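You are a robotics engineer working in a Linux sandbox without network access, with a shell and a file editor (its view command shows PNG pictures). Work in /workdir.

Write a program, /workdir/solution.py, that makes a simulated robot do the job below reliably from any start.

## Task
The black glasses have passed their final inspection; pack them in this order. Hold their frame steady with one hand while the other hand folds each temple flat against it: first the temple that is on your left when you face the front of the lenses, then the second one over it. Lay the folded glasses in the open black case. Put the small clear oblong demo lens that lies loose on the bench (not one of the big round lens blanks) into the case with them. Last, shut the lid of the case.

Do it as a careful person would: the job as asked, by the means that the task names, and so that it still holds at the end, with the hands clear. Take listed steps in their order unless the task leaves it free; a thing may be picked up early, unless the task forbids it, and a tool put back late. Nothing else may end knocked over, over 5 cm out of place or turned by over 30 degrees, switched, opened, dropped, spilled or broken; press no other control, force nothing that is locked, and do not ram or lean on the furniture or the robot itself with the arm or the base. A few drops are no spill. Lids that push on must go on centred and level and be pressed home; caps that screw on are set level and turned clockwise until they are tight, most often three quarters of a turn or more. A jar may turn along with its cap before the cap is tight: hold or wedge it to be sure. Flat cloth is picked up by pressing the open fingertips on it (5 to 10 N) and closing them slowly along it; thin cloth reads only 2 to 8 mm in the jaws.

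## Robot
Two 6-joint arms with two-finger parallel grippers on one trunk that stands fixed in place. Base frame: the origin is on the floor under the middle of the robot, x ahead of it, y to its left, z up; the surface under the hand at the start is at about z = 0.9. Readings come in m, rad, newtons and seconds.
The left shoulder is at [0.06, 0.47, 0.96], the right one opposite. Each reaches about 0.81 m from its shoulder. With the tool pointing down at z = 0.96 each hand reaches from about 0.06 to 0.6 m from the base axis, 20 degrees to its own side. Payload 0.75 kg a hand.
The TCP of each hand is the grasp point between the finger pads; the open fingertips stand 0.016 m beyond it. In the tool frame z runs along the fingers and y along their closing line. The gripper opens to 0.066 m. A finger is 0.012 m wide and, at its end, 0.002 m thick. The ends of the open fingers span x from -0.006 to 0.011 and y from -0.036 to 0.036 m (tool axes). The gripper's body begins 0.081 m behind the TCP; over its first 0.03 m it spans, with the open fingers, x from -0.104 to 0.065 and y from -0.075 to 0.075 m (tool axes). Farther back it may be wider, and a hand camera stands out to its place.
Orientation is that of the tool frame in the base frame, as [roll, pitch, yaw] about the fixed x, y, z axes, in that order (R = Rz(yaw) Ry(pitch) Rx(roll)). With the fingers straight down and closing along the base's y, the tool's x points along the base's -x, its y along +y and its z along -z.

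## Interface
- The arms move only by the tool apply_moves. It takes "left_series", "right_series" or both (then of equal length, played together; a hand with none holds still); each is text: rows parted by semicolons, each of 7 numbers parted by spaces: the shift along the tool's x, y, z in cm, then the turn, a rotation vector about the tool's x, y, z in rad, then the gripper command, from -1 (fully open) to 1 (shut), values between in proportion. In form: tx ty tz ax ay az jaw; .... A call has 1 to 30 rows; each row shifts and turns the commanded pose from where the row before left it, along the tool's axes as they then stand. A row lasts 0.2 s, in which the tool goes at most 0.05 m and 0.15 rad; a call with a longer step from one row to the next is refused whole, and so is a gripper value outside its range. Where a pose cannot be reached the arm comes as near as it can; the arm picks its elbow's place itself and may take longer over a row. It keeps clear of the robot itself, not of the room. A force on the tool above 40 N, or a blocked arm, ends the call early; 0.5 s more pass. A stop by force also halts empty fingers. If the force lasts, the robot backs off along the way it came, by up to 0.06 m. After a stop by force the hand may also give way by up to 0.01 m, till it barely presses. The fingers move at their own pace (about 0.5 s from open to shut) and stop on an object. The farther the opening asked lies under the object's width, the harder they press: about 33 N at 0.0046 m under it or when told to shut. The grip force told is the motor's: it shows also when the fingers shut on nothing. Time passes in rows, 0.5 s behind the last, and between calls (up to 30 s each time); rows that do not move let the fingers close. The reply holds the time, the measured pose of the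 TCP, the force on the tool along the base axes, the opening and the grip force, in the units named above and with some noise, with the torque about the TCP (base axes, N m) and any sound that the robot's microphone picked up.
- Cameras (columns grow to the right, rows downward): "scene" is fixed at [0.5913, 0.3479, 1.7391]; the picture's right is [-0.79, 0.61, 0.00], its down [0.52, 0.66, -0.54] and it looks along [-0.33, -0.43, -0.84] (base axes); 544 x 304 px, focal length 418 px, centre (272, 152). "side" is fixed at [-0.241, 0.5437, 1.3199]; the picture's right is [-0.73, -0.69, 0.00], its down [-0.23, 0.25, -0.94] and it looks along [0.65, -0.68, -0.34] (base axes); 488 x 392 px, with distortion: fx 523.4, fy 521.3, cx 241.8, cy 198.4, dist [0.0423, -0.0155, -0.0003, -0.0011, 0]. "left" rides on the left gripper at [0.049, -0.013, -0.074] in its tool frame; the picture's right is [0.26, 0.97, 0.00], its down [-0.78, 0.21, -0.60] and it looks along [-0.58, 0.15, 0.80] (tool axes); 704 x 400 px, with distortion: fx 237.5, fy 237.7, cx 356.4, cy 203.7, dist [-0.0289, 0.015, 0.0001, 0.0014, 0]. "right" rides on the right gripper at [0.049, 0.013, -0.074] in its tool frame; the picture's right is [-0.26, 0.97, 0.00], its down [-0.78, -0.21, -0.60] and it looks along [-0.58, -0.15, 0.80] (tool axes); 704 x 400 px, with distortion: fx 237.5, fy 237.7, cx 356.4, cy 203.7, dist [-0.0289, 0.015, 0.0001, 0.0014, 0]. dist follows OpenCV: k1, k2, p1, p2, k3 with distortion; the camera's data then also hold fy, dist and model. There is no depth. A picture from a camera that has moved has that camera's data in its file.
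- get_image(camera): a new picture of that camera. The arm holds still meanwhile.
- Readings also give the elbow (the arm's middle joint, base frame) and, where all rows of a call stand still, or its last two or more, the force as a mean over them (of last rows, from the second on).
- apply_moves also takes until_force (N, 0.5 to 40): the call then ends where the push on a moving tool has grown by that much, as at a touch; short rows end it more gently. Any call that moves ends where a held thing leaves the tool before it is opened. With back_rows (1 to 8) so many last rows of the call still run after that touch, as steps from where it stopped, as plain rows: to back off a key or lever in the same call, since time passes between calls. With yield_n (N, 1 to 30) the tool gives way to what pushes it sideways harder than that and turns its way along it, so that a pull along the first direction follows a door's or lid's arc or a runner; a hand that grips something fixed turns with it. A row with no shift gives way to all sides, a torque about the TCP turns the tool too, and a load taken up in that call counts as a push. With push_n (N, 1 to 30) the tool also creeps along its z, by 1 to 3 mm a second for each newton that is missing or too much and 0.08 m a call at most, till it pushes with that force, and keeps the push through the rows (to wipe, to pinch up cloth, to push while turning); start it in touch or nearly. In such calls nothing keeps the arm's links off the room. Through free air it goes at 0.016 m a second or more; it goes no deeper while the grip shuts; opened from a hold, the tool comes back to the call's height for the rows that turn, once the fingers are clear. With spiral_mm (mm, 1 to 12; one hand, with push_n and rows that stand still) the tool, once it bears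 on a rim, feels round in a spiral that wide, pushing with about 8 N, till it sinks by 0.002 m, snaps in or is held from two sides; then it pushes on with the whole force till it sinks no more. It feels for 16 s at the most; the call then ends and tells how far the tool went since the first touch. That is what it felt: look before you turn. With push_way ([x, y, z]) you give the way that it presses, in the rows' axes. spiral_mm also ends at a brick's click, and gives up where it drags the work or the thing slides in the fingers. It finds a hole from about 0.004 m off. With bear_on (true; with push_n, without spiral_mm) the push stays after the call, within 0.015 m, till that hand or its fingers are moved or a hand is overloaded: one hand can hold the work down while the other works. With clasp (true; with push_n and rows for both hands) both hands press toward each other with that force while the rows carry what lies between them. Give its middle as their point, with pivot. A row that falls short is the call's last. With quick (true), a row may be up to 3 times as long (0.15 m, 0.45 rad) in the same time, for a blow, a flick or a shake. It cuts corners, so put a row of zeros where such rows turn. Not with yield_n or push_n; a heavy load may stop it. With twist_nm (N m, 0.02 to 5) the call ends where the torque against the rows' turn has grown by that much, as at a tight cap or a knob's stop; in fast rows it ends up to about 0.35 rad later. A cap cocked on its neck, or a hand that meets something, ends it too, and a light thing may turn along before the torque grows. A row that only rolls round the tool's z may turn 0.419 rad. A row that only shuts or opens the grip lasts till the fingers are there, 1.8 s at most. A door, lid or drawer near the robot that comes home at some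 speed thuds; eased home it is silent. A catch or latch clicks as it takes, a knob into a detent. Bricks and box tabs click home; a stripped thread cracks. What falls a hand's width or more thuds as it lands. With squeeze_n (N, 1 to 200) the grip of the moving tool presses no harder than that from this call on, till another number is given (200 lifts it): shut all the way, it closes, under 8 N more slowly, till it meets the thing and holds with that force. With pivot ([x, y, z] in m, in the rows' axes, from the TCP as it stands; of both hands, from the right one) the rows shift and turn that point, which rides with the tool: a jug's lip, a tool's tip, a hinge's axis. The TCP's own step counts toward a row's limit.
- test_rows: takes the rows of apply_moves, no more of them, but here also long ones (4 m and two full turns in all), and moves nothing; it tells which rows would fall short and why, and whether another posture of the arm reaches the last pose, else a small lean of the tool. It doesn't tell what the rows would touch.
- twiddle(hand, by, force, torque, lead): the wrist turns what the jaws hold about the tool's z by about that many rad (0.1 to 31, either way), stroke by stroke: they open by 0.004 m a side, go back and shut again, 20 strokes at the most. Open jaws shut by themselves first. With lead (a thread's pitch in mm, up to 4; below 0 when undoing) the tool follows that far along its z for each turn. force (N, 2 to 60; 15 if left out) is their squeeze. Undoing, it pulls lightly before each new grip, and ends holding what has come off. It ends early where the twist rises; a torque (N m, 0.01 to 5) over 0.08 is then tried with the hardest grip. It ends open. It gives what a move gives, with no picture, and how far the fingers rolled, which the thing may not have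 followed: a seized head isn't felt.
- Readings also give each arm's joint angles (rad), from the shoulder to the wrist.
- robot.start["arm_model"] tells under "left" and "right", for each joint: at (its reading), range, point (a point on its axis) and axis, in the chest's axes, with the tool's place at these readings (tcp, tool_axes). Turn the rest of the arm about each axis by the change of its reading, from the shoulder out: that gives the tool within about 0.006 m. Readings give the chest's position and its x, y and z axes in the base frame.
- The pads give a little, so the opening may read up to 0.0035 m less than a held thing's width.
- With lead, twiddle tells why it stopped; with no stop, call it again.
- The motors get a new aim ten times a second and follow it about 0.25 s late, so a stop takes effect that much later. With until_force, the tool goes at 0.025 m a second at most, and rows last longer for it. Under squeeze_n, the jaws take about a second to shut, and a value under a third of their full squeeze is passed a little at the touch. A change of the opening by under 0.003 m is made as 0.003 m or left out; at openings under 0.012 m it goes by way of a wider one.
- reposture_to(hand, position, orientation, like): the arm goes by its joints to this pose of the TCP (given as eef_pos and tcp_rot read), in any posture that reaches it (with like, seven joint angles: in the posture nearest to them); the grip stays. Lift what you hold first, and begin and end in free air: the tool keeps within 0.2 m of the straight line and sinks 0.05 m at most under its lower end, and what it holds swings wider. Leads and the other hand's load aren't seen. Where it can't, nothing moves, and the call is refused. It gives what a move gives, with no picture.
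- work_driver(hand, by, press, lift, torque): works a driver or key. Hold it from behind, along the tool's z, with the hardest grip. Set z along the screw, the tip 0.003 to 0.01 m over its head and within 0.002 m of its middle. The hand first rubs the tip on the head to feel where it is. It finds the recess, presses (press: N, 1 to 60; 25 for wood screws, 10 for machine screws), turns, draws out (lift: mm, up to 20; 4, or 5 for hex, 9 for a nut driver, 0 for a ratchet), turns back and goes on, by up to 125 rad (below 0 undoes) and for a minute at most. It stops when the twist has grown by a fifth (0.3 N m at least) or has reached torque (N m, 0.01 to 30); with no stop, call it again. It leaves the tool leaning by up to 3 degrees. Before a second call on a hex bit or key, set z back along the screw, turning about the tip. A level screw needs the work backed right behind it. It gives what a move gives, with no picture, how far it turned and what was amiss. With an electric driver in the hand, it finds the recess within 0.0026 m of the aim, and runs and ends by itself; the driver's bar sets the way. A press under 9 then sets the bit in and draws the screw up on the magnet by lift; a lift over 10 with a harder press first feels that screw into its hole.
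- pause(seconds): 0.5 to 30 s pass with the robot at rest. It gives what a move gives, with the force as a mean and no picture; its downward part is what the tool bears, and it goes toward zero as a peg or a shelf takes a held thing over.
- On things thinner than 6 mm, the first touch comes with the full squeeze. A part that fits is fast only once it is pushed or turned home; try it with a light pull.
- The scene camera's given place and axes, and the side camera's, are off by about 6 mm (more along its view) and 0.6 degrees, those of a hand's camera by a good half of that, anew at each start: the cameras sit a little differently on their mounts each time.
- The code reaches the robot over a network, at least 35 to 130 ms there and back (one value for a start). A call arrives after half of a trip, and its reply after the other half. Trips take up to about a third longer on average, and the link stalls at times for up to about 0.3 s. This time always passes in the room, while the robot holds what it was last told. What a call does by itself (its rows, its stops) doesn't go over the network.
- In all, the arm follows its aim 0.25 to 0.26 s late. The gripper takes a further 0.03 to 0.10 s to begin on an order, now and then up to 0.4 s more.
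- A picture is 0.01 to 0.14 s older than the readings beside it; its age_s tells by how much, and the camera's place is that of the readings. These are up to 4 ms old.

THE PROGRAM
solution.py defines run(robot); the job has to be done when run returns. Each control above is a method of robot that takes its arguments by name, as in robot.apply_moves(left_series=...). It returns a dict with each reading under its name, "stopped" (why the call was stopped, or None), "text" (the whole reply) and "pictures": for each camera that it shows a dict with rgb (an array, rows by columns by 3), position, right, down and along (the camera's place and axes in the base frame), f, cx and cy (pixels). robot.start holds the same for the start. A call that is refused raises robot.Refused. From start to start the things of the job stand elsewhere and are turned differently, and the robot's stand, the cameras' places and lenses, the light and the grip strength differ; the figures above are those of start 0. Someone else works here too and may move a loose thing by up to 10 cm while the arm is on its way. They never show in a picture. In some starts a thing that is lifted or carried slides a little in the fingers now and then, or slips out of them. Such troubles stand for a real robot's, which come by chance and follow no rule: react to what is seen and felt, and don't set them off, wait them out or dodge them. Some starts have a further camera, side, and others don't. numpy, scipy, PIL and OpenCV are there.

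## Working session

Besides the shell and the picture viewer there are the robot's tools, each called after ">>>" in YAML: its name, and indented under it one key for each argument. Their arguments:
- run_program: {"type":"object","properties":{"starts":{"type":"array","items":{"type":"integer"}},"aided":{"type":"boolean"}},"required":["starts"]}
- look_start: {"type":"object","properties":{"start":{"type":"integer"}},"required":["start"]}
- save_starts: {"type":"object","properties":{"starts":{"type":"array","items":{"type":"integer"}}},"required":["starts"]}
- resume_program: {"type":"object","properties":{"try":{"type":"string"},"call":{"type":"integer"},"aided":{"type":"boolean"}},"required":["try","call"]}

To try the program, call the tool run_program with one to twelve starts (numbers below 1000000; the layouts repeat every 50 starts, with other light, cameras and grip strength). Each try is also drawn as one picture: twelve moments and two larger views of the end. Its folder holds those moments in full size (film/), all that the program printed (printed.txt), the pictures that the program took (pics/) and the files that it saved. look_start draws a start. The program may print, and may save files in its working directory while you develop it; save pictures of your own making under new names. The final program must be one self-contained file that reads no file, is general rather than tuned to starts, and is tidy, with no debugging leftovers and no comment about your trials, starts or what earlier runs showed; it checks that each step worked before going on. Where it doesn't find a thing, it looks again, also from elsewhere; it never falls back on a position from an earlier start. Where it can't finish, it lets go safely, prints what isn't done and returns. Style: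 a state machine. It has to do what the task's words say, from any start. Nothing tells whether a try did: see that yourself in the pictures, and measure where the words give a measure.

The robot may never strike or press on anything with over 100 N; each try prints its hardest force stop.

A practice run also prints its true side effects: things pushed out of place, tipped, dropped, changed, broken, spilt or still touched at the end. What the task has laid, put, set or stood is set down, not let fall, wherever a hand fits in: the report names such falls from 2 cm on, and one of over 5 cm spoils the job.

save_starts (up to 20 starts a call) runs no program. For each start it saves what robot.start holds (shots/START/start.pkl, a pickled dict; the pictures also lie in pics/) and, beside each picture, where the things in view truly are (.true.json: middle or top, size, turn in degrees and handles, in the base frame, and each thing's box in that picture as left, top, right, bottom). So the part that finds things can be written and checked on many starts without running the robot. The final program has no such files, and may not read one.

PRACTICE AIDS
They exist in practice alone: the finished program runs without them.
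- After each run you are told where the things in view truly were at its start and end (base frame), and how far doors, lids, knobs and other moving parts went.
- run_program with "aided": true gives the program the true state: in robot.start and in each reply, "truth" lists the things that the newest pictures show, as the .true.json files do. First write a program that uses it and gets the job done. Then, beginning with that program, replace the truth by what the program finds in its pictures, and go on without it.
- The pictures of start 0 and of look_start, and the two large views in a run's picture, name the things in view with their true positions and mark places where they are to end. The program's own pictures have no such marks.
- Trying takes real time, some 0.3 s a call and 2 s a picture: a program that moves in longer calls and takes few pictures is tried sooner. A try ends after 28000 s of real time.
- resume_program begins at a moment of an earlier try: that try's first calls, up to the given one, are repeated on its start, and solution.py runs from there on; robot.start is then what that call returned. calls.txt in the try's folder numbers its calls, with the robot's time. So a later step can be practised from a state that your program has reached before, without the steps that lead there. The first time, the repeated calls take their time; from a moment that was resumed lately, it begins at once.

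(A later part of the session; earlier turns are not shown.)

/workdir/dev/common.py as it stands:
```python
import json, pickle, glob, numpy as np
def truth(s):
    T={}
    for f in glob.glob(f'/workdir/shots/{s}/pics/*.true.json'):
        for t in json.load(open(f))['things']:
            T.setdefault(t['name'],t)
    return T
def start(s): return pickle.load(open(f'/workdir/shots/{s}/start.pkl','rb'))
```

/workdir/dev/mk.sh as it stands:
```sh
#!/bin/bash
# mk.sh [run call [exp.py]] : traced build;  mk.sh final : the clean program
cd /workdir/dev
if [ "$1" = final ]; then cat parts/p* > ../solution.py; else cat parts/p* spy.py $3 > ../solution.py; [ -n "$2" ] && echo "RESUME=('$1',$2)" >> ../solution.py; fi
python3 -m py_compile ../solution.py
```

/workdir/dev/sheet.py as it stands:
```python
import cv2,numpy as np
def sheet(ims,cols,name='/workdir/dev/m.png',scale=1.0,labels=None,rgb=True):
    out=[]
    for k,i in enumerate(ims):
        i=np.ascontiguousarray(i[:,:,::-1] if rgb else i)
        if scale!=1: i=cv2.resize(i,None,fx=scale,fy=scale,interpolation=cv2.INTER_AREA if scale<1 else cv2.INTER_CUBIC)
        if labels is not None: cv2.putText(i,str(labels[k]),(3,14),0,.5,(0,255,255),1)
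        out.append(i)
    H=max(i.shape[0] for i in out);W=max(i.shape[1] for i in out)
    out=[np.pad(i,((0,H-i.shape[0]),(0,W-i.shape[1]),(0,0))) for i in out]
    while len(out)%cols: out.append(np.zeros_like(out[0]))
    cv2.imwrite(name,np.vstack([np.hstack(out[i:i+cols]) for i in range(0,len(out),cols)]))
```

View /workdir/dev/m1191.png

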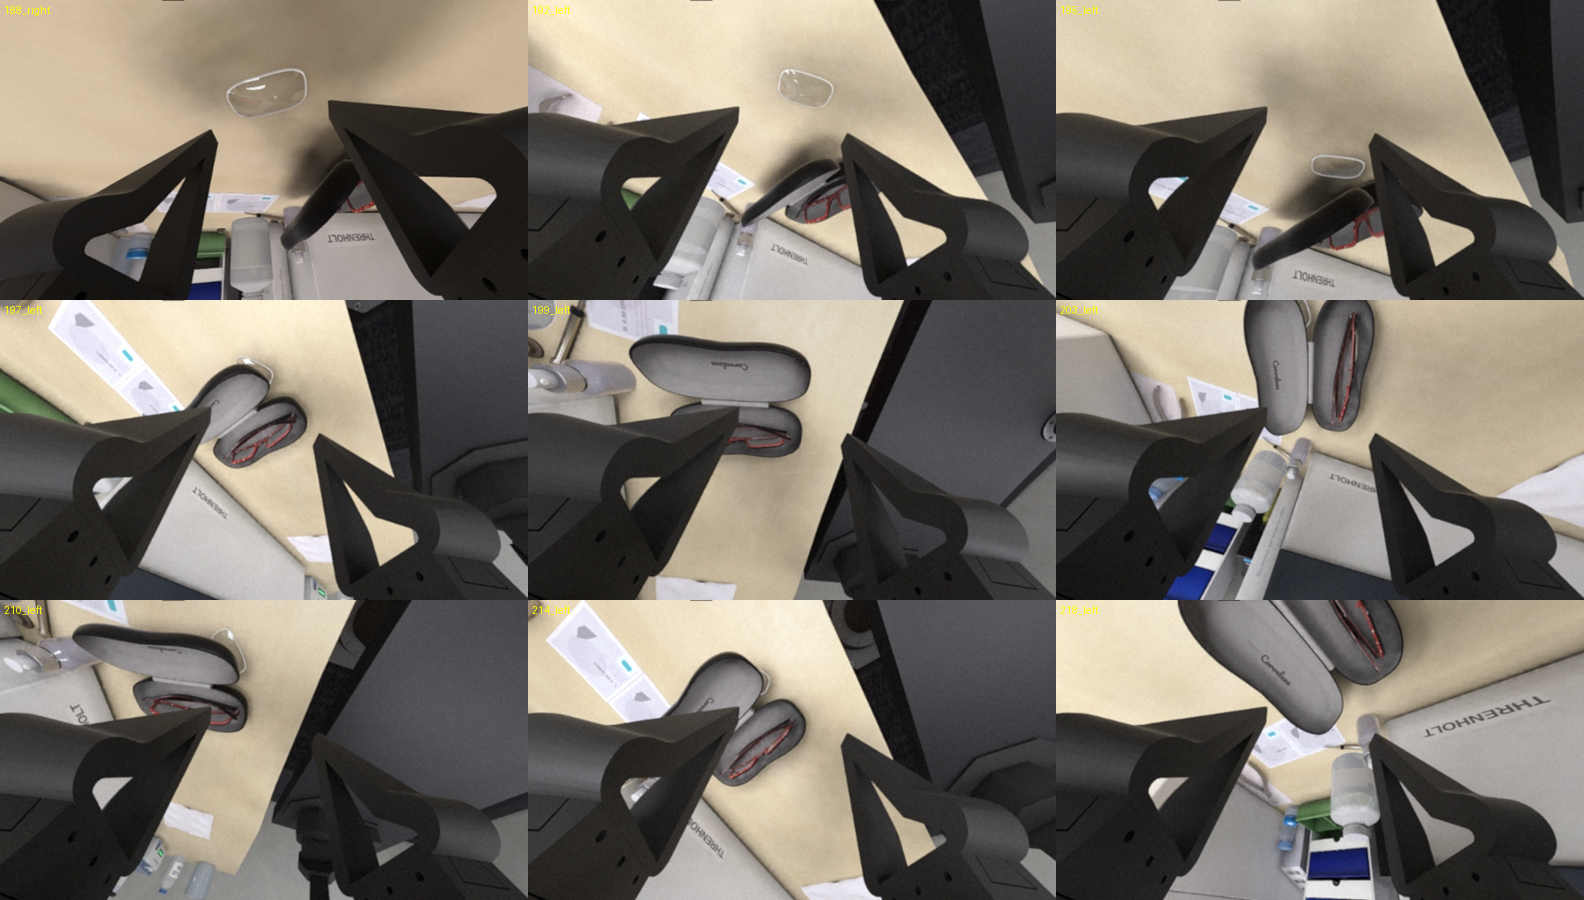

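```bash
cd /workdir/dev; cp -r parts parts_v10; cat spy.py; cat tr.sh; cat ed.py; cat parts/p4*; sed -n '/^class Case/,$p' parts/p5*
```

```text
# ======== dev harness
import pickle as _pk, traceback as _tb, time as _time, builtins as _bi
np.set_printoptions(precision=4,suppress=True,linewidth=200)
NAMES=('glasses','left temple','right temple','demo lens','glasses case','black case lid')
class Spy:
    def __init__(s,robot):
        s._r=robot;s.start=robot.start;s.Refused=robot.Refused;s.n=0;s.truth={};s.log=[];s.t=0;s._see(robot.start)
    def _see(s,r):
        for t in r.get('truth',[]): s.truth[t['name']]=t
        s.t=r.get('time_s',s.t);s.last=r
    def __getattr__(s,name):
        f=getattr(s._r,name)
        def call(**k):
            r=f(**k);s.n+=1;s._see(r)
            if 'heard' in r.get('text','') : D(r['text'][r['text'].find('heard'):][:80].split('\n')[0])
            if r.get('stopped'): D('STOPPED',r['stopped'])
            s.log.append((s.n,name,k,{a:b for a,b in r.items() if a not in('pictures','truth')},{n:t for n,t in s.truth.items() if n in NAMES}))
            return r
        return call
SPY=None;VIEWS=[];TRACE=[];EXTRA={};FITS=[]
def D(*a): TRACE.append('%4d %4.0f '%(SPY.n,SPY.t)+' '.join(map(str,a)))
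def print(*a): D('PRINT',*a);_bi.print(*a)
def tell(t):
    return '%s %s rot %s ang %s sup %.2f/%d'%(type(t).__name__,(t.pose[:3,3]*1e3).round(1),np.degrees(Rotation.from_matrix(t.pose[:3,:3]).as_euler('xyz')).round(1),np.degrees(t.angles).round(1),t.support,t.probes)
def tru():
    T=SPY.truth;o=[]
    for n in NAMES:
        if n in T: o.append('%s %s'%(n[0],T[n]['now']) if 'temple' in n or 'lid' in n else '%s %s y%s t%s'%(n[-4:],(np.array(T[n]['centre'])*1e3).round().astype(int),T[n]['yaw'],T[n]['tilt']))
    return ' '.join(o)
_vi=View.__init__
def _vinit(s,picture,arm,other):
    _vi(s,picture,arm,other)
    if SPY: s.n=SPY.n;VIEWS.append(dict(n=SPY.n,side=arm.side,read=arm.read,width=arm.width,oread=other.read,owidth=other.width,pic={k:v for k,v in picture.items() if k!='rgb'},truth=SPY.log[-1][4] if SPY.log else {}))
View.__init__=_vinit
def _after(cls,name,fn):
    f=getattr(cls,name)
    def g(*a,**k):
        r=f(*a,**k);fn(r,*a,**k);return r
    setattr(cls,name,g)
def _keep(tag,t,views): FITS.append((SPY.n,tag,type(t).__name__,t.pose,t.angles,[v.n for v in views],t.support,t.probes))
def _track(r,s,kind,views): D('  track',tell(r),'newest %.2f/%d'%(lambda t:(t.support,t.probes))(r.placed(r.pose).judge(views[-1:])));_keep('track',r,views)
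_after(Hands,'track',_track)
def _load(r,s,arm,v):
    t=s.plan.held[arm];t=t.placed(t.pose).judge([v.from_frame(v.tool)]);_keep('load',t,[v]);T=SPY.truth.get(t.NAME)
    D('  load',tell(t),'w %.4f'%arm.width,'' if not T else 'err %s tilt %s/%.0f'%(((s.plan.in_hand(arm).pose[:3,3]-T['centre'])*1e3).round(),T['tilt'],np.degrees(np.arccos(s.plan.in_hand(arm).pose[2,2]))))
_after(Hands,'refit_load',_load)
_after(Hands,'temple_angle',lambda r,s,h,t:D('  temple',tell(s.plan.held[h]),'|',tru()))
_after(Hands,'measure_lid',lambda r,s,**k:D('  lid',tell(s.plan.things[Case])))
_after(Hands,'survey',lambda r,s:[D('  found',tell(t)) for t in list(s.plan.things.values())+list(s.plan.missing.values())]+[D('  edge',s.plan.room.edge)])
_after(Hands,'found',lambda r,s,t:D('  found',tell(t)))
_after(Hands,'check_packed',lambda r,s,a:[D('  packed',tell(s.plan.packed[k])[:-11],'%.2f'%s.plan.things[k].support) for k in s.plan.packed])
_after(Hands,'grasp',lambda r,s,arm,g:D('  grasp',arm.side,'%.4f'%arm.width))
_lose=Hands.lose
def _l(s,t,why): D('  lose',tell(t),why);_lose(s,t,why)
Hands.lose=_l
def _snap(job): _pk.dump(_Dump(job),open('state_%d.pkl'%SPY.n,'wb'))
class _P(_pk.Pickler):
    def reducer_override(s,o):
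        if isinstance(o,type) and globals().get(o.__name__) is o: return str,('@'+o.__name__,)
        return NotImplemented
def _Dump(job):
    h=job.hands;p=h.plan;side=lambda a:a.side;th=lambda t:(type(t).__name__,t.pose,t.angles)
    d=dict(arms=[dict(a.__dict__) for a in job.body.arms],truth=SPY.truth,n=SPY.n)
    if p: d.update(shade={a.side:v for a,v in p.room.shade.items()},room={k:v for k,v in p.room.__dict__.items() if k in('height','edge','carved','margin')},things=[th(t) for t in p.things.values()],held={a.side:th(t) for a,t in p.held.items()},packed=[k.__name__ for k in p.packed],
        grips={a.side:tuple(g) for a,g in p.grips.items()},exits={a.side:e for a,e in h.exits.items()},missing=[th(t) for t in p.missing.values()],errand=job.errand and (job.errand[0].side,job.errand[1] and tuple(job.errand[1]),job.errand[2] and th(job.errand[2])))
    return d
def _G(g): return Grip(*g[:4],g[4] if isinstance(g[4],tuple) else (g[4]-.0035,g[4]+.0035))
def restore(d,robot):
    job=Job.__new__(Job);job.station=None;job.troubles=(Setback,getattr(robot,'Refused',Setback),ValueError);b=job.body=Body.__new__(Body);b.robot=robot;b.clicked=False
    b.left,b.right=b.arms=Arm.__new__(Arm),Arm.__new__(Arm)
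    for a,x in zip(b.arms,d['arms']): a.__dict__.update(x)
    A=dict(left=b.left,right=b.right);th=lambda t:globals()[t[0]](t[1],t[2]);h=job.hands=Hands(b);h.lifted={Glasses,Lens}
    room=Room.__new__(Room);room.plan=floor_plan(Room.XS,Room.YS,BENCH);room.margin=.012;room.carved=d['room']['height'];room.shade={A[a]:v for a,v in d.get('shade',{}).items()};room.__dict__.update(d['room']);room.leave_out([])
    p=h.plan=Planner(b,room);p.things={type(t):t for t in map(th,d['things'])};p.held={A[a]:th(t) for a,t in d['held'].items()};[p.note_packed(p.things[globals()[k]]) for k in d['packed'] if Case in p.things]
    p.grips={A[a]:_G(g) for a,g in d['grips'].items()};h.exits={A[a]:e for a,e in d['exits'].items()};p.missing={type(t):t for t in map(th,d['missing'])}
    e=d['errand'];job.errand=Errand(A[e[0]],e[1] and _G(e[1]),e[2] and th(e[2])) if e else Errand(b.left,None,None)
    return job
for _s in State:
    if _s is not State.DONE:
        def _w(name=_s.name,f=getattr(Job,_s.name.lower())):
            def g(job):
                if SPY: D(name,'cpu %.0f'%_time.process_time(),'|',tru());_snap(job)
                return f(job)
            return g
        setattr(Job,_s.name.lower(),_w())
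RESUME=None
def run(robot):
    global SPY
    SPY=Spy(robot);t=_time.time()
    try:
        if RESUME:
            d=_pk.load(open('/workdir/runs/%s/state_%d.pkl'%RESUME,'rb'));job=restore(d,SPY);SPY.n=d['n'];SPY.truth.update(d['truth']);Job.survey=lambda j:State.RECOVER
        else: job=Job(SPY)
        job.run()
    except Exception: D(_tb.format_exc());raise
    finally:
        st={k:v for k,v in robot.start.items() if k!='pictures'};st['pictures']={c:{k:v for k,v in p.items() if k!='rgb'} for c,p in robot.start.get('pictures',{}).items()}
        _pk.dump(dict(start=st,views=VIEWS,log=SPY.log,extra=EXTRA,fits=FITS),open('log.pkl','wb'))
        D('END real %.0f s, cpu %.0f s'%(_time.time()-t,_time.process_time()),'|',tru());open('trace.txt','w').write('\n'.join(TRACE)+'\n')

def _lt(r,s,goals):
    if r: g,(a,sh)=r;D('  lidgrip goal %.0f shift %.3f phi %.0f cant %.0f'%(np.degrees(a),sh,np.degrees(np.arctan2(g.pose[2,2],g.pose[1,2])),np.degrees(np.arcsin(g.pose[0,2]))))
_after(Planner,'lid_turn',_lt)
_after(Planner,'errand',lambda e,s,t:D('  errand',e.arm.side,'lean %.0f'%np.degrees(np.arccos(-e.grip.pose[2,2])),tell(e.spot) if e.spot else ''))
_after(Hands,'sight_load',lambda o,s,h,t:D('  sight off',((carry(o,s.plan.in_hand(h).pose[:3,3])-s.plan.in_hand(h).pose[:3,3])*1e3).round(),np.degrees(turn_of(o)).round(),np.degrees(s.plan.held[h].angles).round(1)))
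_settle=Body.settle;_send=Body.send;STR=[]
def _s2(s,aims,rest=0,**o):
    _send(s,aims,rest,**o)
    if STR: STR.append(STR[0].strain)
def _s1(s,arm,joints,within):
    STR[:]=[arm,arm.strain]
    try: _settle(s,arm,joints,within)
    finally:
        EXTRA.setdefault('strain',[]).append((SPY.n,STR[1:],apart(arm.pose,arm.forward(joints))[0]))
        if max(STR[1:])>.007: D('  strain',(np.array(STR[1:])*1e3).round(),'off %.1f'%(1e3*apart(arm.pose,arm.forward(joints))[0]))
        STR[:]=[]
Body.send=_s2;Body.settle=_s1
#!/bin/bash
# tr.sh run from to [width]
awk -v a=${2:-0} -v b=${3:-9999} '$1>=a && $1<=b' /workdir/runs/$1/trace.txt | sed -E 's/ +/ /g; s/\[ /[/g; s/ \]/]/g; s/\.0 / /g; s/\. / /g; s/ang \[\] //' | cut -c1-${4:-170}
def sub(f,a,b,c=1):
    import glob
    if not f.endswith('.py'): f=glob.glob('/workdir/dev/parts/%s*'%f)[0]
    s=open(f).read();assert s.count(a)>=1,(f,a);open(f,'w').write(s.replace(a,b,c))
def cut(f,a,z,b):
    """replace from a up to (not including) z"""
    import glob
    f=glob.glob('/workdir/dev/parts/%s*'%f)[0];s=open(f).read();i=s.index(a);j=s.index(z,i+1) if z else len(s);open(f,'w').write(s[:i]+b+s[j:])


# ---------------------------------------------------------------- the bench and what stands on it

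BENCH = 0.9


def yellowness(view):
    rgb = cv2.GaussianBlur(view.rgb.astype(np.float32), (0, 0), 1.5) + 4
    return np.log(rgb[..., 0] / rgb[..., 2])


def floor_plan(xs, ys, z):
    """A grid of points at one height."""
    return np.stack(np.meshgrid(xs, ys, [z], indexing="ij"), -1)[:, :, 0]


def ground_gap(points, things):
    """How far each point is from the nearest of some things, seen from above."""
    outlines = np.vstack([np.full((1, 3), 9.0)] + [thing.points() for thing in things])
    return cKDTree(outlines[:, :2]).query(points[..., :2])[0]


class Room:
    """A height map: space is free where a camera has looked through it at the bare bench."""

    CELL, TALL = 0.01, 0.32
    MARGIN = 0.012  # how far the hands stay from what is on the map, as long as that leaves them a way
    XS, YS = np.arange(0.05, 0.85, CELL), np.arange(-0.7, 0.7, CELL)

    def __init__(self, views):
        self.plan = floor_plan(self.XS, self.YS, BENCH)
        work = self.plan[(np.abs(self.plan[..., 0] - 0.38) < 0.12) & (np.abs(self.plan[..., 1]) < 0.4)]
        self.shade = {}
        for arm in {view.arm for view in views}:
            seen = np.hstack([[sample(view.layer(cue), view.project(work)) for cue in (yellowness, green)]
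                              for view in views if view.arm is arm])
            seen = seen[:, seen[1] > 0.6 * np.nanpercentile(seen[1], 80)]
            self.shade[arm] = np.percentile(seen[0], 60), np.median(seen[1])
        self.margin = self.MARGIN
        self.carved = np.full(self.plan.shape[:2], self.TALL)
        self.carve(views)
        self.edge = self.XS[np.argmax((self.carved[:, np.abs(self.YS) < 0.25] == 0).mean(1) > 0.5)]
        self.leave_out([])

    def carve(self, views):
        for view, z in itertools.product(views, np.arange(0, self.TALL, self.CELL)):
            higher = self.carved > z
            points = self.plan[higher] + z * UP
            free = (sample(view.layer(self.bare), view.project(points)) > 0.99) & (view.depth(points) > 0.02)
            self.carved[higher] = np.where(free, z, self.carved[higher])

    def bare(self, view):
        """1 where the picture shows the bench itself."""
        yellow, light = self.shade[view.arm]
        like = (np.abs(yellowness(view) - yellow - 0.01) < 0.075) & (green(view) > 0.4 * light)
        return cv2.erode(like.astype(np.uint8), np.ones((5, 5), np.uint8))

    def bare_share(self, view, points):
        """The share of these points at which a view shows the bench instead."""
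        shown = sample(view.layer(self.bare), view.project(points[view.sees(points)]))
        return shown.sum() / (len(shown) + 1)

    def leave_out(self, things):
        """Take things whose shape is known off the map, and work out the distances to the rest."""
        for thing in things:
            off = ground_gap(self.plan, [thing])
            under = ndimage.binary_fill_holes(off < 0.01)
            self.carved[under | (off < 0.025) & (self.carved < 0.13)] = 0
        self.height = ndimage.grey_closing(ndimage.grey_opening(self.carved, 2), 3)
        self.height[self.XS < self.edge + 0.05] = 0
        solid = self.height[..., None] > np.arange(0.015, 0.45, self.CELL)
        self.distance = ndimage.distance_transform_edt(~solid, self.CELL)

    def clearance(self, balls):
        """How far each ball is from what stands on the bench, beyond the margin."""
        cells = (balls[:, :3] - [self.XS[0], self.YS[0], BENCH + 0.015]) / self.CELL
        return ndimage.map_coordinates(self.distance, cells.T, order=1, mode="nearest") - balls[:, 3] - self.margin

    def bears(self, points):
        """Whether there is empty bench under all these points."""
        i, j = np.round((points[:, :2] - [self.XS[0], self.YS[0]]) / self.CELL).astype(int).T
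        return points[:, 0].min() > self.edge + 0.025 and self.height[i, j].max() < 0.015
class Case(Thing):
    """Two shells. x runs along them, y toward the hinge; the origin is halfway up the lower one."""

    NAME, CONTRAST, LINE, CONVINCING, SKIN = "case", 30, 17, 0.4, 0.0
    RESTING = [0.006, 0.006, 0.003, 0.015, 0.015, 0.08, 0.04]
    HALF = [[24.4, -34.5], [45.7, -35.7], [64.4, -32.4], [79.5, -23.5], [85, -11.1], [85.5, 1], [83.7, 12.9],
            [75, 24], [59.4, 30.9], [40.4, 33.8]]
    RIM = curve([[0, -32.6]] + HALF + [[0, 34.6]] + [[-x, y] for x, y in HALF[::-1]], 56, True)
    FLAP = (RIM[:, 1] > 0) & (np.abs(RIM[:, 0]) < 0.042)  # the lining covers the rim at the hinge
    HINGE = np.array([0, 0.038, 0.015])
    FLOOR, OPEN = -0.012, rad(138)
    AS_FOUND = [OPEN]
    PUSHED = [0.01, 0.01, 0.0005, 0.005, 0.005, 0.12, 0.06]
    # Rings of each shell: height from the rim, and the share of the rim's length and width.
    BASE = [(0, 1, 1), (-0.005, 1.01, 1.03), (-0.016, 1.005, 0.99), (-0.026, 0.945, 0.9), (-0.03, 0.85, 0.6)]
    LID = [(0, 1, 1.01), (0.0065, 1, 1.01), (0.014, 0.96, 0.94), (0.017, 0.82, 0.66), (0.0185, 0.5, 0.3)]
    TOP = floor_plan(np.linspace(-0.055, 0.055, 9), np.linspace(-0.016, 0.016, 5), 0.033).reshape(-1, 3)
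    cue = staticmethod(green)

    def shell(self, rings):
        return np.vstack([np.column_stack([self.RIM * [x, y], np.full(len(self.RIM), self.HINGE[2] + z)])
                          for z, x, y in rings])

    def shape(self):
        return np.vstack([self.shell(self.BASE), carry(about(rx(-self.angles[0]), self.HINGE), self.shell(self.LID))])

    def shapes(self, any_way=False):
        tipped = self.bent([self.OPEN]).lying(rx(self.OPEN - np.pi), BENCH)
        angles = np.linspace(0, self.OPEN, 7) if any_way else self.angles
        return [self.bent([angle]).lying(np.eye(3), BENCH) for angle in angles] + [tipped]

    def judge(self, views):
        """A lid that is down hides the grey lining, so its top has to show black in every view."""
        super().judge(views)
        if self.angles[0] < rad(25):
            top = carry(self.pose @ about(rx(-self.angles[0]), self.HINGE), self.TOP)
            for view in views:
                shades = sample(view.layer(green), view.project(top[view.sees(top)]))
                if len(shades) > 20 and np.percentile(shades, 65) > 0.39 * view.brightness:
                    self.support = 0.0
        return self

    def weighed(self, views):
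        """The lower shell looks alike from both ends, and by itself it looks like a shut case."""
        ways = [best(Case(self.pose @ frame(rz(spin)), [angle]).judge(views) for angle in angles)
                for spin, angles in itertools.product((0, np.pi), np.linspace(0, self.OPEN, 48).reshape(4, -1))]
        return best([self] + [way.fit(views, self.RESTING, reach) for way in ways for reach in (8, 14)])

    @property
    def tipped(self):
        return self.pose[2, 2] < np.cos(rad(15))

    def standing(self, angle, shift=0.0):
        """The case rolled onto its bottom and shifted along its y, with the lid at an angle."""
        heel = np.array([0, 0.028, self.FLOOR])
        stood = self.bent([0.0]).lying(rz(heading(self.pose)), self.points()[:, 2].min()).pose
        by = carry(self.pose, heel) - carry(stood, heel - [0, shift, 0])
        return Case(shifted(stood, by * [1, 1, 0]), [angle])

    def lid_frames(self, goal, count):
        """The frames of the lid on its way to where it is on another case."""
        return [between(self.pose, goal.pose, share) @ about(rx(-angle), self.HINGE) for share, angle in
                zip(np.linspace(0, 1, count), np.linspace(self.angles[0], goal.angles[0], count))]

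    def holds(self, thing):
        """Whether a thing lies within the lower shell, low enough for the lid to shut."""
        inside = carry(inverse(self.pose), thing.points())
        rim = self.RIM.astype(np.float32)
        out = max(-cv2.pointPolygonTest(rim, (x, y), True) for x, y, _ in inside)
        return out < 0.004 and inside[:, 2].max() < self.HINGE[2] + 0.017

    def wires(self):
        return self.points().reshape(2, -1, 3)[:, :len(self.RIM)].reshape(-1, 3)

    def edges(self, view, pixels):
        """The outline of the two shells, and the inner edge of each rim that the camera looks into."""
        points = self.points()
        shells = np.split(np.arange(len(points)), 2)
        rims = [shell[:len(self.RIM)] for shell in shells]
        shells = [shell[view.depth(points[shell]) > 0.02] for shell in shells]
        found = [(np.zeros(0, int), np.zeros((0, 2)), np.zeros(0))]
        if min(map(len, shells)) < 60:
            return found[0]
        hulls = [shell[cv2.convexHull(pixels[shell].astype(np.float32), returnPoints=False)[:, 0]] for shell in shells]
        for own, other, rim, shell in zip(hulls, hulls[::-1], rims, shells):
            def outward(loop):
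                normal = unit(np.roll(pixels[loop], -1, 0) - np.roll(pixels[loop], 1, 0))[:, ::-1] * [1, -1]
                return normal * np.sign((normal * (pixels[loop] - pixels[loop].mean(0))).sum())

            def beyond(loop):
                cover = pixels[other].astype(np.float32)
                return np.array([-cv2.pointPolygonTest(cover, tuple(p), True) for p in pixels[loop]])

            shown = beyond(own) > 0
            found.append((own[shown], outward(own)[shown], np.zeros(shown.sum())))
            middle = points[rim].mean(0)
            if unit(middle - points[shell].mean(0)) @ unit(view.pose[:3, 3] - middle) > 0.35:
                half = 0.0012 * view.focal[0] / np.maximum(view.depth(points[rim]), 0.02)
                shown = (beyond(rim) > 2) & ~self.FLAP
                found.append((rim[shown], -outward(rim)[shown], half[shown]))
        return [np.concatenate(column) for column in zip(*found)]


def best(things):
    return max(things, key=lambda thing: thing.merit)


def search(shapes, views, middle, reach, count=5, spread=None, others=(), inside=None):
    """The best fit of these shapes, which stand over the origin, within reach of a place.

    It lies off the other things, and inside a case if one is given.
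    """
    cell, rung = 0.003, 0.004
    xs, ys = (np.arange(at - far, at + far, cell) for at, far in zip(middle, np.broadcast_to(reach, 2)))
    rim = int(0.17 / cell)
    slices, peaks = {}, []

    def evidence(height):
        if height not in slices:
            plan = floor_plan(xs[0] + cell * np.arange(-rim, len(xs) + rim),
                              ys[0] + cell * np.arange(-rim, len(ys) + rim), height * rung)
            seen = np.array([np.where(view.depth(plan) > 0.02,
                                      sample(view.layer(shapes[0].lines), view.project(plan)), np.nan)
                             for view in views])
            mean = (np.nansum(seen, 0) / (np.isfinite(seen).sum(0) + 1)).astype(np.float32)
            slices[height] = cv2.GaussianBlur(mean, (0, 0), 0.7) - cv2.GaussianBlur(mean, (0, 0), 3)
        return slices[height]

    yaws = np.arange(72) * np.pi / 36
    taken = ground_gap(floor_plan(xs, ys, BENCH), others) < 0.01
    for shape in shapes:
        score = np.zeros((len(yaws), len(xs), len(ys)), np.float32)
        for layer, yaw in zip(score, yaws):
            cells = np.round(shape.wires() @ rz(yaw).T / [cell, cell, rung]).astype(int) + [rim, rim, 0]
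            for i, j, height in cells:
                layer += evidence(height)[i:i + len(xs), j:j + len(ys)]
        score -= 1000 * taken
        tops = np.argwhere(score == ndimage.maximum_filter(score, 7, mode=("wrap", "nearest", "nearest")))
        for k, i, j in tops[np.argsort(-score[tuple(tops.T)])[:count * shape.PEAKS]]:
            peaks.append(shape.placed(frame(rz(yaws[k]), [xs[i], ys[j], 0]) @ shape.pose))

    def rank(fit):
        thing, height = fit
        if thing.probes <= 30 or inside and not inside.holds(thing):
            return -np.inf
        resting = np.exp(-((thing.pose[2, 3] - height) / 0.018) ** 2)
        return (thing.support * resting - thing.CONVINCING) * np.sqrt(thing.probes)

    fits = [(thing.fit(views, spread or thing.RESTING, 8), thing.pose[2, 3]) for thing in peaks]
    return max(fits, key=rank)[0].weighed(views)
```

```bash
cd /workdir/dev; sed -n '/^class Lens/,/^class Case/p' parts/p5*; sed -n '/    def placed/,/    def fit/p' parts/p5* | head -70; cat lib.py | head -50; ./mk.sh
```

```text
class Lens(Thing):
    """The demo lens; only its pale edge shows. x runs along it."""

    NAME, CONTRAST, LINE, CONVINCING, SKIN = "demo lens", 12, 7, 0.37, 0.0025
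    RESTING = [0.005, 0.005, 0.002, 0.015, 0.015, 0.15]
    PACKED = [0.006, 0.006, 0.005, 0.3, 0.3, 0.2]
    FIRM = [[0.0002, 0.0002, 0.0002, 0.01, 0.01, 0.01]]
    SLID = [0.006, 0.002, 0.003, 0.1, 0.3, 0.2]
    SLIDES, DOUBT, PEAKS = [0.0], 1.15, 4
    TILTS, RISES = rad([0, 25]), (0.004, 0.014, 0.024, 0.034)
    AS_FOUND = []
    HALF = [[25.3, 0, 0], [24.3, 9.1, 0], [13.6, 15.3, 0], [0, 15.7, 0], [-13.6, 15.3, 0], [-24.3, 9.1, 0]]
    EDGE = curve(HALF + [[-x, -y, z] for x, y, z in HALF], 40, True)

    @staticmethod
    def cue(view):
        return view.rgb[..., 0] - 2.0 * view.rgb[..., 2]

    def shape(self):
        return self.EDGE

    def edges(self, view, pixels):
        """None where it is seen edge-on, for then any straight line would pass for it."""
        facing = abs(self.pose[:3, 2] @ unit(view.pose[:3, 3] - self.pose[:3, 3])) > 0.2
        return [column[:None if facing else 0]
                for column in self.wire_edges(view, pixels, [np.arange(len(self.EDGE))], 0.0007)]


class Case(Thing):
    def placed(self, pose):
        return type(self)(pose, self.angles)

    def bent(self, angles):
        return type(self)(self.pose, angles)

    def lying(self, axes, level):
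        """A copy with these axes that rests on a surface, over the origin."""
        lowest = (self.shape() @ axes[2]).min() - self.SKIN
        return self.placed(frame(axes, [0, 0, level - lowest]))

    def wire_edges(self, view, pixels, strands, girth):
        """Both edges of thin parts: point numbers, outward normals, half widths in pixels."""
        index = np.concatenate(strands)
        along = unit(np.vstack([np.gradient(pixels[strand], axis=0) for strand in strands]))
        normal = along[:, ::-1] * [1, -1]
        across = normal @ view.pose[:3, :2].T @ self.pose[:3, :3]
        half = norm(across * girth, axis=1) * view.focal[0] / np.maximum(view.depth(self.points()[index]), 0.02)
        return np.tile(index, 2), np.vstack([normal, -normal]), np.tile(half, 2)

    def feel(self, view, shifts):
        """For the shape's edges in view: how well the picture shows an edge at each sideways shift."""
        points = self.points()
        pixels = view.project(points)
        index, normal, half = self.edges(view, pixels)
        seen = view.sees(points[index])
        index, normal, half = index[seen], normal[seen], half[seen, None]

        def profile(offset):
            at = pixels[index, None] + normal[:, None] * (shifts + offset)[..., None]
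            return sample(view.layer(self.cue), at)

        inner = np.where(half > 0, np.maximum(half - 1.3, 0), -1.3)
        around = profile(half + 1.3)
        step = np.maximum(np.nan_to_num(around - profile(inner)), 0)
        crest = (step / (ndimage.maximum_filter1d(step, 9, axis=1) + 1e-6)) ** 4
        return index, normal, self.strength(step, np.nan_to_num(around)) ** 2 * crest

    def settle(self, views, spread, tries):
        """The best of several fits, begun from poses scattered within the spread."""
        scatter = np.random.default_rng(0).normal(size=(tries, len(spread))) * np.sign(np.arange(tries))[:, None]
        return best(self.changed(by * spread).fit(views, spread, 10) for by in scatter)

    def turned(self, angle):
        """Of a held thing: a copy that has turned about the fingers' closing line."""
        return self.placed(frame(ry(angle)) @ self.pose)

    def slid(self, view, spread):
        """Of a held thing: the best fit, however it may have turned in the fingers."""
        return best(self.turned(angle).fit([view], spread, 20) for angle in self.SLIDES)

    def weighed(self, views):
        """The best of this fit and of those that it could be mistaken for."""
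        return self

    def judge(self, views):
        """Count the edges that are in view, and the share that the pictures bear out beyond chance."""
        edges = np.vstack([self.feel(view, np.arange(-8, 8.1, 0.5))[2] for view in views])
        inside, on, outside = (edges[:, first:first + 7].max(1).sum() for first in (2, 13, 24))
        self.support, self.probes = (on - min(inside, outside)) / (len(edges) + 5), len(edges)
        return self

    def fit(self, views, spread, reach=14):
import glob,pickle,os,sys
_src=''.join(open(f).read() for f in sorted(glob.glob('/workdir/dev/parts/p*.py')))
exec(compile(_src,'parts','exec'),globals())
from common import truth,start
from sheet import sheet
np.set_printoptions(precision=4,suppress=True,linewidth=200)
deg=np.degrees
def objT(t): return frame(rz(rad(t['yaw'])),t['centre'])
class Fake:
    def __init__(s,st): s.start=st
def load(run,cal=True):
    L=pickle.load(open(f'/workdir/runs/{run}/log.pkl','rb'));b=Body(Fake(L['start']));V=[]
    F={h:iter([f for f in sorted(glob.glob(f'/workdir/runs/{run}/pics/*_{h}.png'),key=lambda f:int(os.path.basename(f).split('_')[0])) if '/000_' not in f]) for h in('left','right')}
    for v in L['views']:
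        a=b.left if v['side']=='left' else b.right;o=b.other(a)
        a.read,a.width,o.read,o.width=v['read'],v['width'],v['oread'],v['owidth']
        im=cv2.imread(next(F[v['side']]))[...,::-1]
        w=View(dict(v['pic'],rgb=im),a,o);w.n=v['n'];w.truth=v['truth'];V.append(w)
    if cal:
        f=glob.glob(f'/workdir/runs/{run}/state_24.pkl')
        if f and cal!='new':
            for a,x in zip(b.arms,pickle.load(open(f[0],'rb'))['arms']): a.zero,a.mount=x['zero'],x['mount']
        else: calibrate(b.arms,V[:16])
        for v in V:v.place()
    return L,b,V
def old_views(s):
    V,x=pickle.load(open(f'/workdir/dev/V{s}.pkl','rb'));st=start(s);out=[]
    for v in V:
        h=v['h'] if isinstance(v['h'],str) else ('left','right')[v['h']]
        p=st['pictures'][h];w=View.__new__(View);w.rgb=np.ascontiguousarray(v['rgb']);w.focal=np.array([p['f'],p['fy']]);w.centre=np.array([p['cx'],p['cy']]);w.bend=np.array(p['dist'],float)
        w.pose=v['M'];w.hidden=v['mask']>0;w.layers={};w.arm=h;out.append(w)
    return out
def overlay(thing,v,scale=2,pad=25,color=True):
    P=thing.points();px=v.project(P);idx,n,half=thing.edges(v,px);ok=v.sees(P[idx]);im=cv2.resize(v.rgb,None,fx=scale,fy=scale,interpolation=cv2.INTER_CUBIC)
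    if ok.sum()<3: return None
    hit=thing.feel(v,np.arange(-4,4.1,.5))[2][:,5:-5].max(1);q=(px[idx]+n*half[:,None])[ok]
    for p,h in zip(q,hit): cv2.circle(im,fixed((p+.5)*scale-.5).tolist(),10,(0,255,0) if h>.5 else (0,120,255),-1,shift=3)
    lo=np.maximum(q.min(0)-pad,0)*scale;hi=(q.max(0)+pad)*scale
    return im[int(lo[1]):int(hi[1]),int(lo[0]):int(hi[0])]
def gallery(ims,cols=4,size=(400,280),labels=None,name='/workdir/dev/m.png'):
    out=[]
    for i in ims:
        if i is None or i.size==0: i=np.zeros((10,10,3),np.uint8)
        f=min(size[0]/i.shape[1],size[1]/i.shape[0]);i=cv2.resize(i,None,fx=f,fy=f,interpolation=cv2.INTER_AREA if f<1 else cv2.INTER_LINEAR)[:size[1],:size[0]]
        out.append(np.pad(i,((0,size[1]-i.shape[0]),(0,size[0]-i.shape[1]),(0,0))))
    sheet(out,cols,name=name,labels=labels)
def show(t,T=None):
    T=np.eye(4) if T is None else T
    return '%s rot %s ang %s sup %.2f n %d'%(((t.pose[:3,3]-T[:3,3])*1e3).round(1),deg(turn_of(t.pose[:3,:3]@T[:3,:3].T)).round(1),deg(t.angles).round(1),t.support,t.probes)
def runviews(run,cal):
```

>>> run_program:
  starts: [1191]
  aided: true

```text
start 1191: the program ran to its end; ended at 404 s after 243 calls; force stops 0; side effects: none; picture: runs/046_start1191/film.png
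truly, at the start (base frame, m): glasses middle [0.383, -0.04, 0.918], turned -93.0 degrees; left temple middle [0.459, 0.026, 0.907], turned to -0.0 degrees (shut 0.0, open 89.0); right temple middle [0.451, -0.113, 0.907], turned to 0.0 degrees (shut 0.0, open 89.0); black glasses case top [0.414, 0.128, 0.903], turned -156.0 degrees; demo lens middle [0.411, -0.175, 0.902], turned -58.0 degrees; glasses case middle [0.414, 0.127, 0.915], turned -156.0 degrees; black case lid middle [0.446, 0.058, 0.946], turned to 138.0 degrees (shut 0.0, open 138.0); spray button middle [0.57, 0.114, 0.982], slid to -0.0 (shut 0.0, open 0.005); lens spray middle [0.57, 0.114, 0.938], turned -90.0 degrees; lens envelope middle [0.547, -0.07, 0.9], turned -91.0 degrees; lens envelope middle [0.548, 0.022, 0.9], turned -92.0 degrees; lid middle [0.656, 0.05, 1.037], turned -82.0 degrees; precision screwdriver middle [0.609, 0.072, 0.904], turned -29.0 degrees; rinse bottle middle [0.656, 0.05, 0.97], turned -82.0 degrees
truly, at the end (base frame, m): glasses middle [0.41, 0.159, 0.921], turned -168.0 degrees; left temple middle [0.414, 0.149, 0.91], turned to 88.9 degrees (shut 0.0, open 89.0); right temple middle [0.41, 0.143, 0.91], turned to 85.1 degrees (shut 0.0, open 89.0); black glasses case top [0.412, 0.148, 0.903], turned -168.0 degrees; demo lens middle [0.414, 0.13, 0.91], turned 14.0 degrees; glasses case middle [0.412, 0.147, 0.915], turned -168.0 degrees; black case lid middle [0.412, 0.147, 0.944], turned to 0.2 degrees (shut 0.0, open 138.0); lens cloth middle [0.362, -0.575, 0.901], its own corners [[0.35, -0.501, 0.903], [0.298, -0.615, 0.902], [0.373, -0.647, 0.903], [0.423, -0.534, 0.9]], 97% lying open; order card middle [0.541, -0.467, 1.148], turned -89.0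 degrees; used lens block middle [0.434, -0.605, 0.904], turned -90.0 degrees; paper towel middle [0.467, 0.641, 0.902], its own corners [[0.383, 0.753, 0.904], [0.374, 0.535, 0.901], [0.55, 0.527, 0.9], [0.56, 0.746, 0.9]], 100% lying open; spray button middle [0.57, 0.114, 0.982], slid to -0.0 (shut 0.0, open 0.005); lens spray middle [0.57, 0.114, 0.938], turned -90.0 degrees
truly, parts that move: left temple turns from 0 (shut) to 89 (open) degrees: -0 at the start, -0 to 89 on the way, 88.9 at the end; right temple turns from 0 (shut) to 89 (open) degrees: 0 at the start, 0 to 85.2 on the way, 85.1 at the end; black case lid turns from 0 (shut) to 138 (open) degrees: 138 at the start, 0.2 to 138 on the way, 0.2 at the end; spray button slides from 0 (shut) to 5 (open) mm: -0 at the start, -0 to -0 on the way, -0 at the end; pliers handle turns from 0 (shut) to 30 (open) degrees: 0 at the start, 0 to 0 on the way, 0 at the end
STOW_GLASSES: lost track of the case: seen elsewhere
TAKE_LENS: lost track of the demo lens: seen elsewhere
The glasses and the lens are packed, and the case is shut.
```

```bash
cd /workdir/dev; ./tr.sh 046_start1191 135 215 150 | grep -v "load\|strain" | head -50; head -12 t_chain.py; nproc
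```

```text
 140 252 track Case [413.9 145 917.] rot [0.3 0.6 -168.2] ang [136.4] sup 0.69/497 newest 0.65/176
 140 252 packed Glasses [0.5 -13 7.9] rot [-4.8 -1 -0.4] ang [88.8 85.9] 0.65
 140 252 TAKE_LENS cpu 36 | sses [411 155 921] y-168 t0 l 88.9 r 85.1 lens [411 -175 902] y-58 t0 case [414 142 915] y-168 t0 b 138.0
 140 252 errand right lean 20 Lens [330 -0 902.5] rot [0 0 -60.] sup 0.00/0
 143 261 track Lens [413 -175 904.1] rot [0.4 -0.5 -58.3] sup 0.84/80 newest 0.84/80
 146 263 track Lens [412.9 -174.9 904.2] rot [-0.1 -0.5 -58.4] sup 0.89/160 newest 0.89/80
 152 271 grasp right 0.0505
 154 273 SET_DOWN cpu 37 | sses [411 155 921] y-168 t0 l 88.9 r 85.1 lens [401 -178 936] y-58 t0 case [414 142 915] y-168 t0 b 138.0
 163 282 track Lens [331.9 0.5 904.2] rot [-0.3 -0.1 -60.4] sup 0.86/80 newest 0.86/80
 163 282 TAKE_LENS cpu 37 | sses [411 155 921] y-168 t0 l 88.9 r 85.1 lens [331 1 902] y-61 t0 case [414 142 915] y-168 t0 b 138.0
 163 282 errand left lean 10 
 166 289 track Lens [332.4 2.8 904.3] rot [-0.5 -0.1 -60.3] sup 0.81/80 newest 0.81/80
 169 292 lose Lens [301.5 79.8 903.3] rot [-0.3 0.3 -62.2] sup 0.85/56 seen elsewhere
 169 292 PRINT TAKE_LENS: lost track of the demo lens: seen elsewhere
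 169 292 RECOVER cpu 37 | sses [411 155 921] y-168 t0 l 88.9 r 85.1 lens [300 77 902] y-63 t0 case [414 142 915] y-168 t0 b 138.0
 175 299 found Lens [301.2 79.2 904.5] rot [0.2 0.1 117.2] sup 0.72/240
 175 299 TAKE_LENS cpu 38 | sses [411 155 921] y-168 t0 l 88.9 r 85.1 lens [300 77 902] y-63 t0 case [414 142 915] y-168 t0 b 138.0
 175 299 errand left lean 10 
 177 304 track Lens [299.9 80.2 903.5] rot [0.2 0.1 117.3] sup 0.76/80 newest 0.76/80
 181 308 track Lens [299.7 80.1 903.3] rot [0 0.2 117.] sup 0.80/160 newest 0.81/80
 190 322 grasp left 0.0509
 192 324 STOW_LENS cpu 38 | sses [411 155 921] y-168 t0 l 88.9 r 85.1 lens [295 77 941] y-61 t1 case [414 142 915] y-168 t0 b 138.0
 194 328 track Case [413.7 144.7 916.8] rot [0 0.7 -168.2] ang [135.5] sup 0.74/115 newest 0.74/115
 196 329 track Case [413.6 144.8 917.1] rot [-0.5 0.7 -168.2] ang [134.6] sup 0.76/205 newest 0.74/91
 202 337 CHECK_CASE cpu 38 | sses [411 155 921] y-168 t0 l 88.9 r 85.1 lens [415 127 910] y14 t19 case [414 142 915] y-168 t0 b 138.0
 208 344 track Case [413.9 145.3 916.7] rot [-0.8 0.7 -168.2] ang [136.2] sup 0.73/481 newest 0.66/147
 208 344 packed Glasses [0.2 -12 6.4] rot [0.4 2.2 -1.1] ang [89.1 85.9] 0.50
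 208 344 packed Lens [2.4 15.2 -4.2] rot [-18.7 2.8 3.3] 0.77
 208 344 RAISE_LID cpu 39 | sses [411 155 921] y-168 t0 l 88.9 r 85.1 lens [415 127 910] y14 t19 case [414 142 915] y-168 t0 b 138.0
 208 344 lidgrip goal 76 shift 0.000 phi 24 cant -36
 210 347 track Case [414.6 146.3 916.4] rot [-0.1 0.5 -168.3] ang [137.9] sup 0.68/110 newest 0.68/110
 212 348 track Case [414.4 146.4 916.5] rot [0.6 0.6 -168.5] ang [139.1] sup 0.69/205 newest 0.66/95
 215 353 grasp left 0.0110
# offline: can the planner get the lid down from random placements of the case?
from lib import *
import time
def goals_old(now):
    g=[(rad(76),0.0),(rad(82),0.0),(rad(88),0.0),(rad(88),0.025)]
    return g+[(now-s,0.0) for s in rad([35,20]) if now-s>rad(88)]
def goals_new(now):
    g=[(rad(76),0.0),(rad(82),0.0),(rad(88),0.0),(rad(88),0.025)]
    return g+[(now-s,0.0) for s in rad([35,20,13,8]) if now-s>rad(88)]
def chain(plan,case,goals):
    plan.things={Case:case};plan.packed={};plan.room.margin=.012;steps=[];looks=0
    for _ in range(14):
2
```

```bash
cd /workdir/dev; sed -n 12,40p t_chain.py; sed -n '/^class Thing/,/    def placed/p' parts/p5* | tail -42
```

```text
    for _ in range(14):
        now=plan.things[Case].angles[0];t=None
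        try:
            if now>rad(92):
                t=plan.lid_turn(goals(now))
                if t is None and now>=rad(102): raise Blocked('grip')
            if t is None:
                plan.push_axes(plan.lid_sweep);return True,steps
            plan.note(plan.things[Case].standing(*t[1]));steps.append(round(deg(t[1][0])))
        except Blocked as b:
            looks+=1;steps.append('B' if 'grip' in str(b) else 'P');plan.room.margin=max(plan.room.margin-.004,0)
            if looks>3: break
    return False,steps
if __name__=='__main__':
    rng=np.random.default_rng(int(sys.argv[1]));runs=sorted(glob.glob('/workdir/runs/04[01]_start*'));res=[];t0=time.time()
    while time.time()-t0<float(sys.argv[2]):
        r=runs[rng.integers(len(runs))];job=restore(pickle.load(open(r+'/state_24.pkl','rb')),None);plan=job.plan;c=plan.things[Case]
        if c.tipped: continue
        a=rng.uniform(0,2*np.pi);d=rng.uniform(0.0,0.1);c=c.placed(frame(rz(rng.uniform(-np.pi,np.pi)),c.pose[:3,3]+[d*np.cos(a),d*np.sin(a),0]))
        if not plan.room.bears(c.points()): continue
        new=chain(plan,c,goals_new);old=chain(plan,c,goals_old) if len(new[1])>1 else new
        res.append((old[0],new[0]))
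        if not(old[0] and new[0]): print(r[-3:],(c.pose[:2,3]*1e3).round(),round(deg(heading(c.pose))),'edge %.2f'%plan.room.edge,'old',old,'new',new,flush=True)
    print(len(res),np.sum(res,0))
        return True

    def points(self):
        return carry(self.pose, self.shape())

    def middle(self):
        return self.points().mean(0)

    def off(self, other):
        """How far this outline lies from another one."""
        return np.percentile(cKDTree(other.points()).query(self.points())[0], 90)

    def shapes(self, any_way=False):
        """The ways that it is likely to lie on the bench, or else all that it can."""
        return [self.lying(np.eye(3), BENCH)]

    def perches(self):
        """The ways that it can lie once it has fallen into or onto the case."""
        return [self.lying(rx(tilt), BENCH + rise) for tilt, rise in itertools.product(self.TILTS, self.RISES)]

    def wires(self):
        """The points that show as lines."""
        return self.points()

    @classmethod
    def lines(cls, view):
        """How much each pixel looks like a line of this thing."""
        cue = cv2.GaussianBlur(cls.cue(view).astype(np.float32), (0, 0), 0.7)
        dip = cv2.morphologyEx(cue, cv2.MORPH_BLACKHAT, np.ones((cls.LINE, cls.LINE), np.uint8))
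        return cls.strength(dip, cue + dip)

    @classmethod
    def strength(cls, step, around):
        """From 0 to 1: how clear an edge a step in the cue makes; less will do in the shade."""
        return np.minimum(step / np.minimum(cls.CONTRAST, 0.3 * np.abs(around) + 5), 1)

    def changed(self, by):
        """A copy that is shifted, turned about its middle and bent at its hinges."""
        pose = frame(turn(by[3:6]) @ self.pose[:3, :3], self.pose[:3, 3] + by[:3])
        return type(self)(pose, self.angles + by[6:])

    def placed(self, pose):
```

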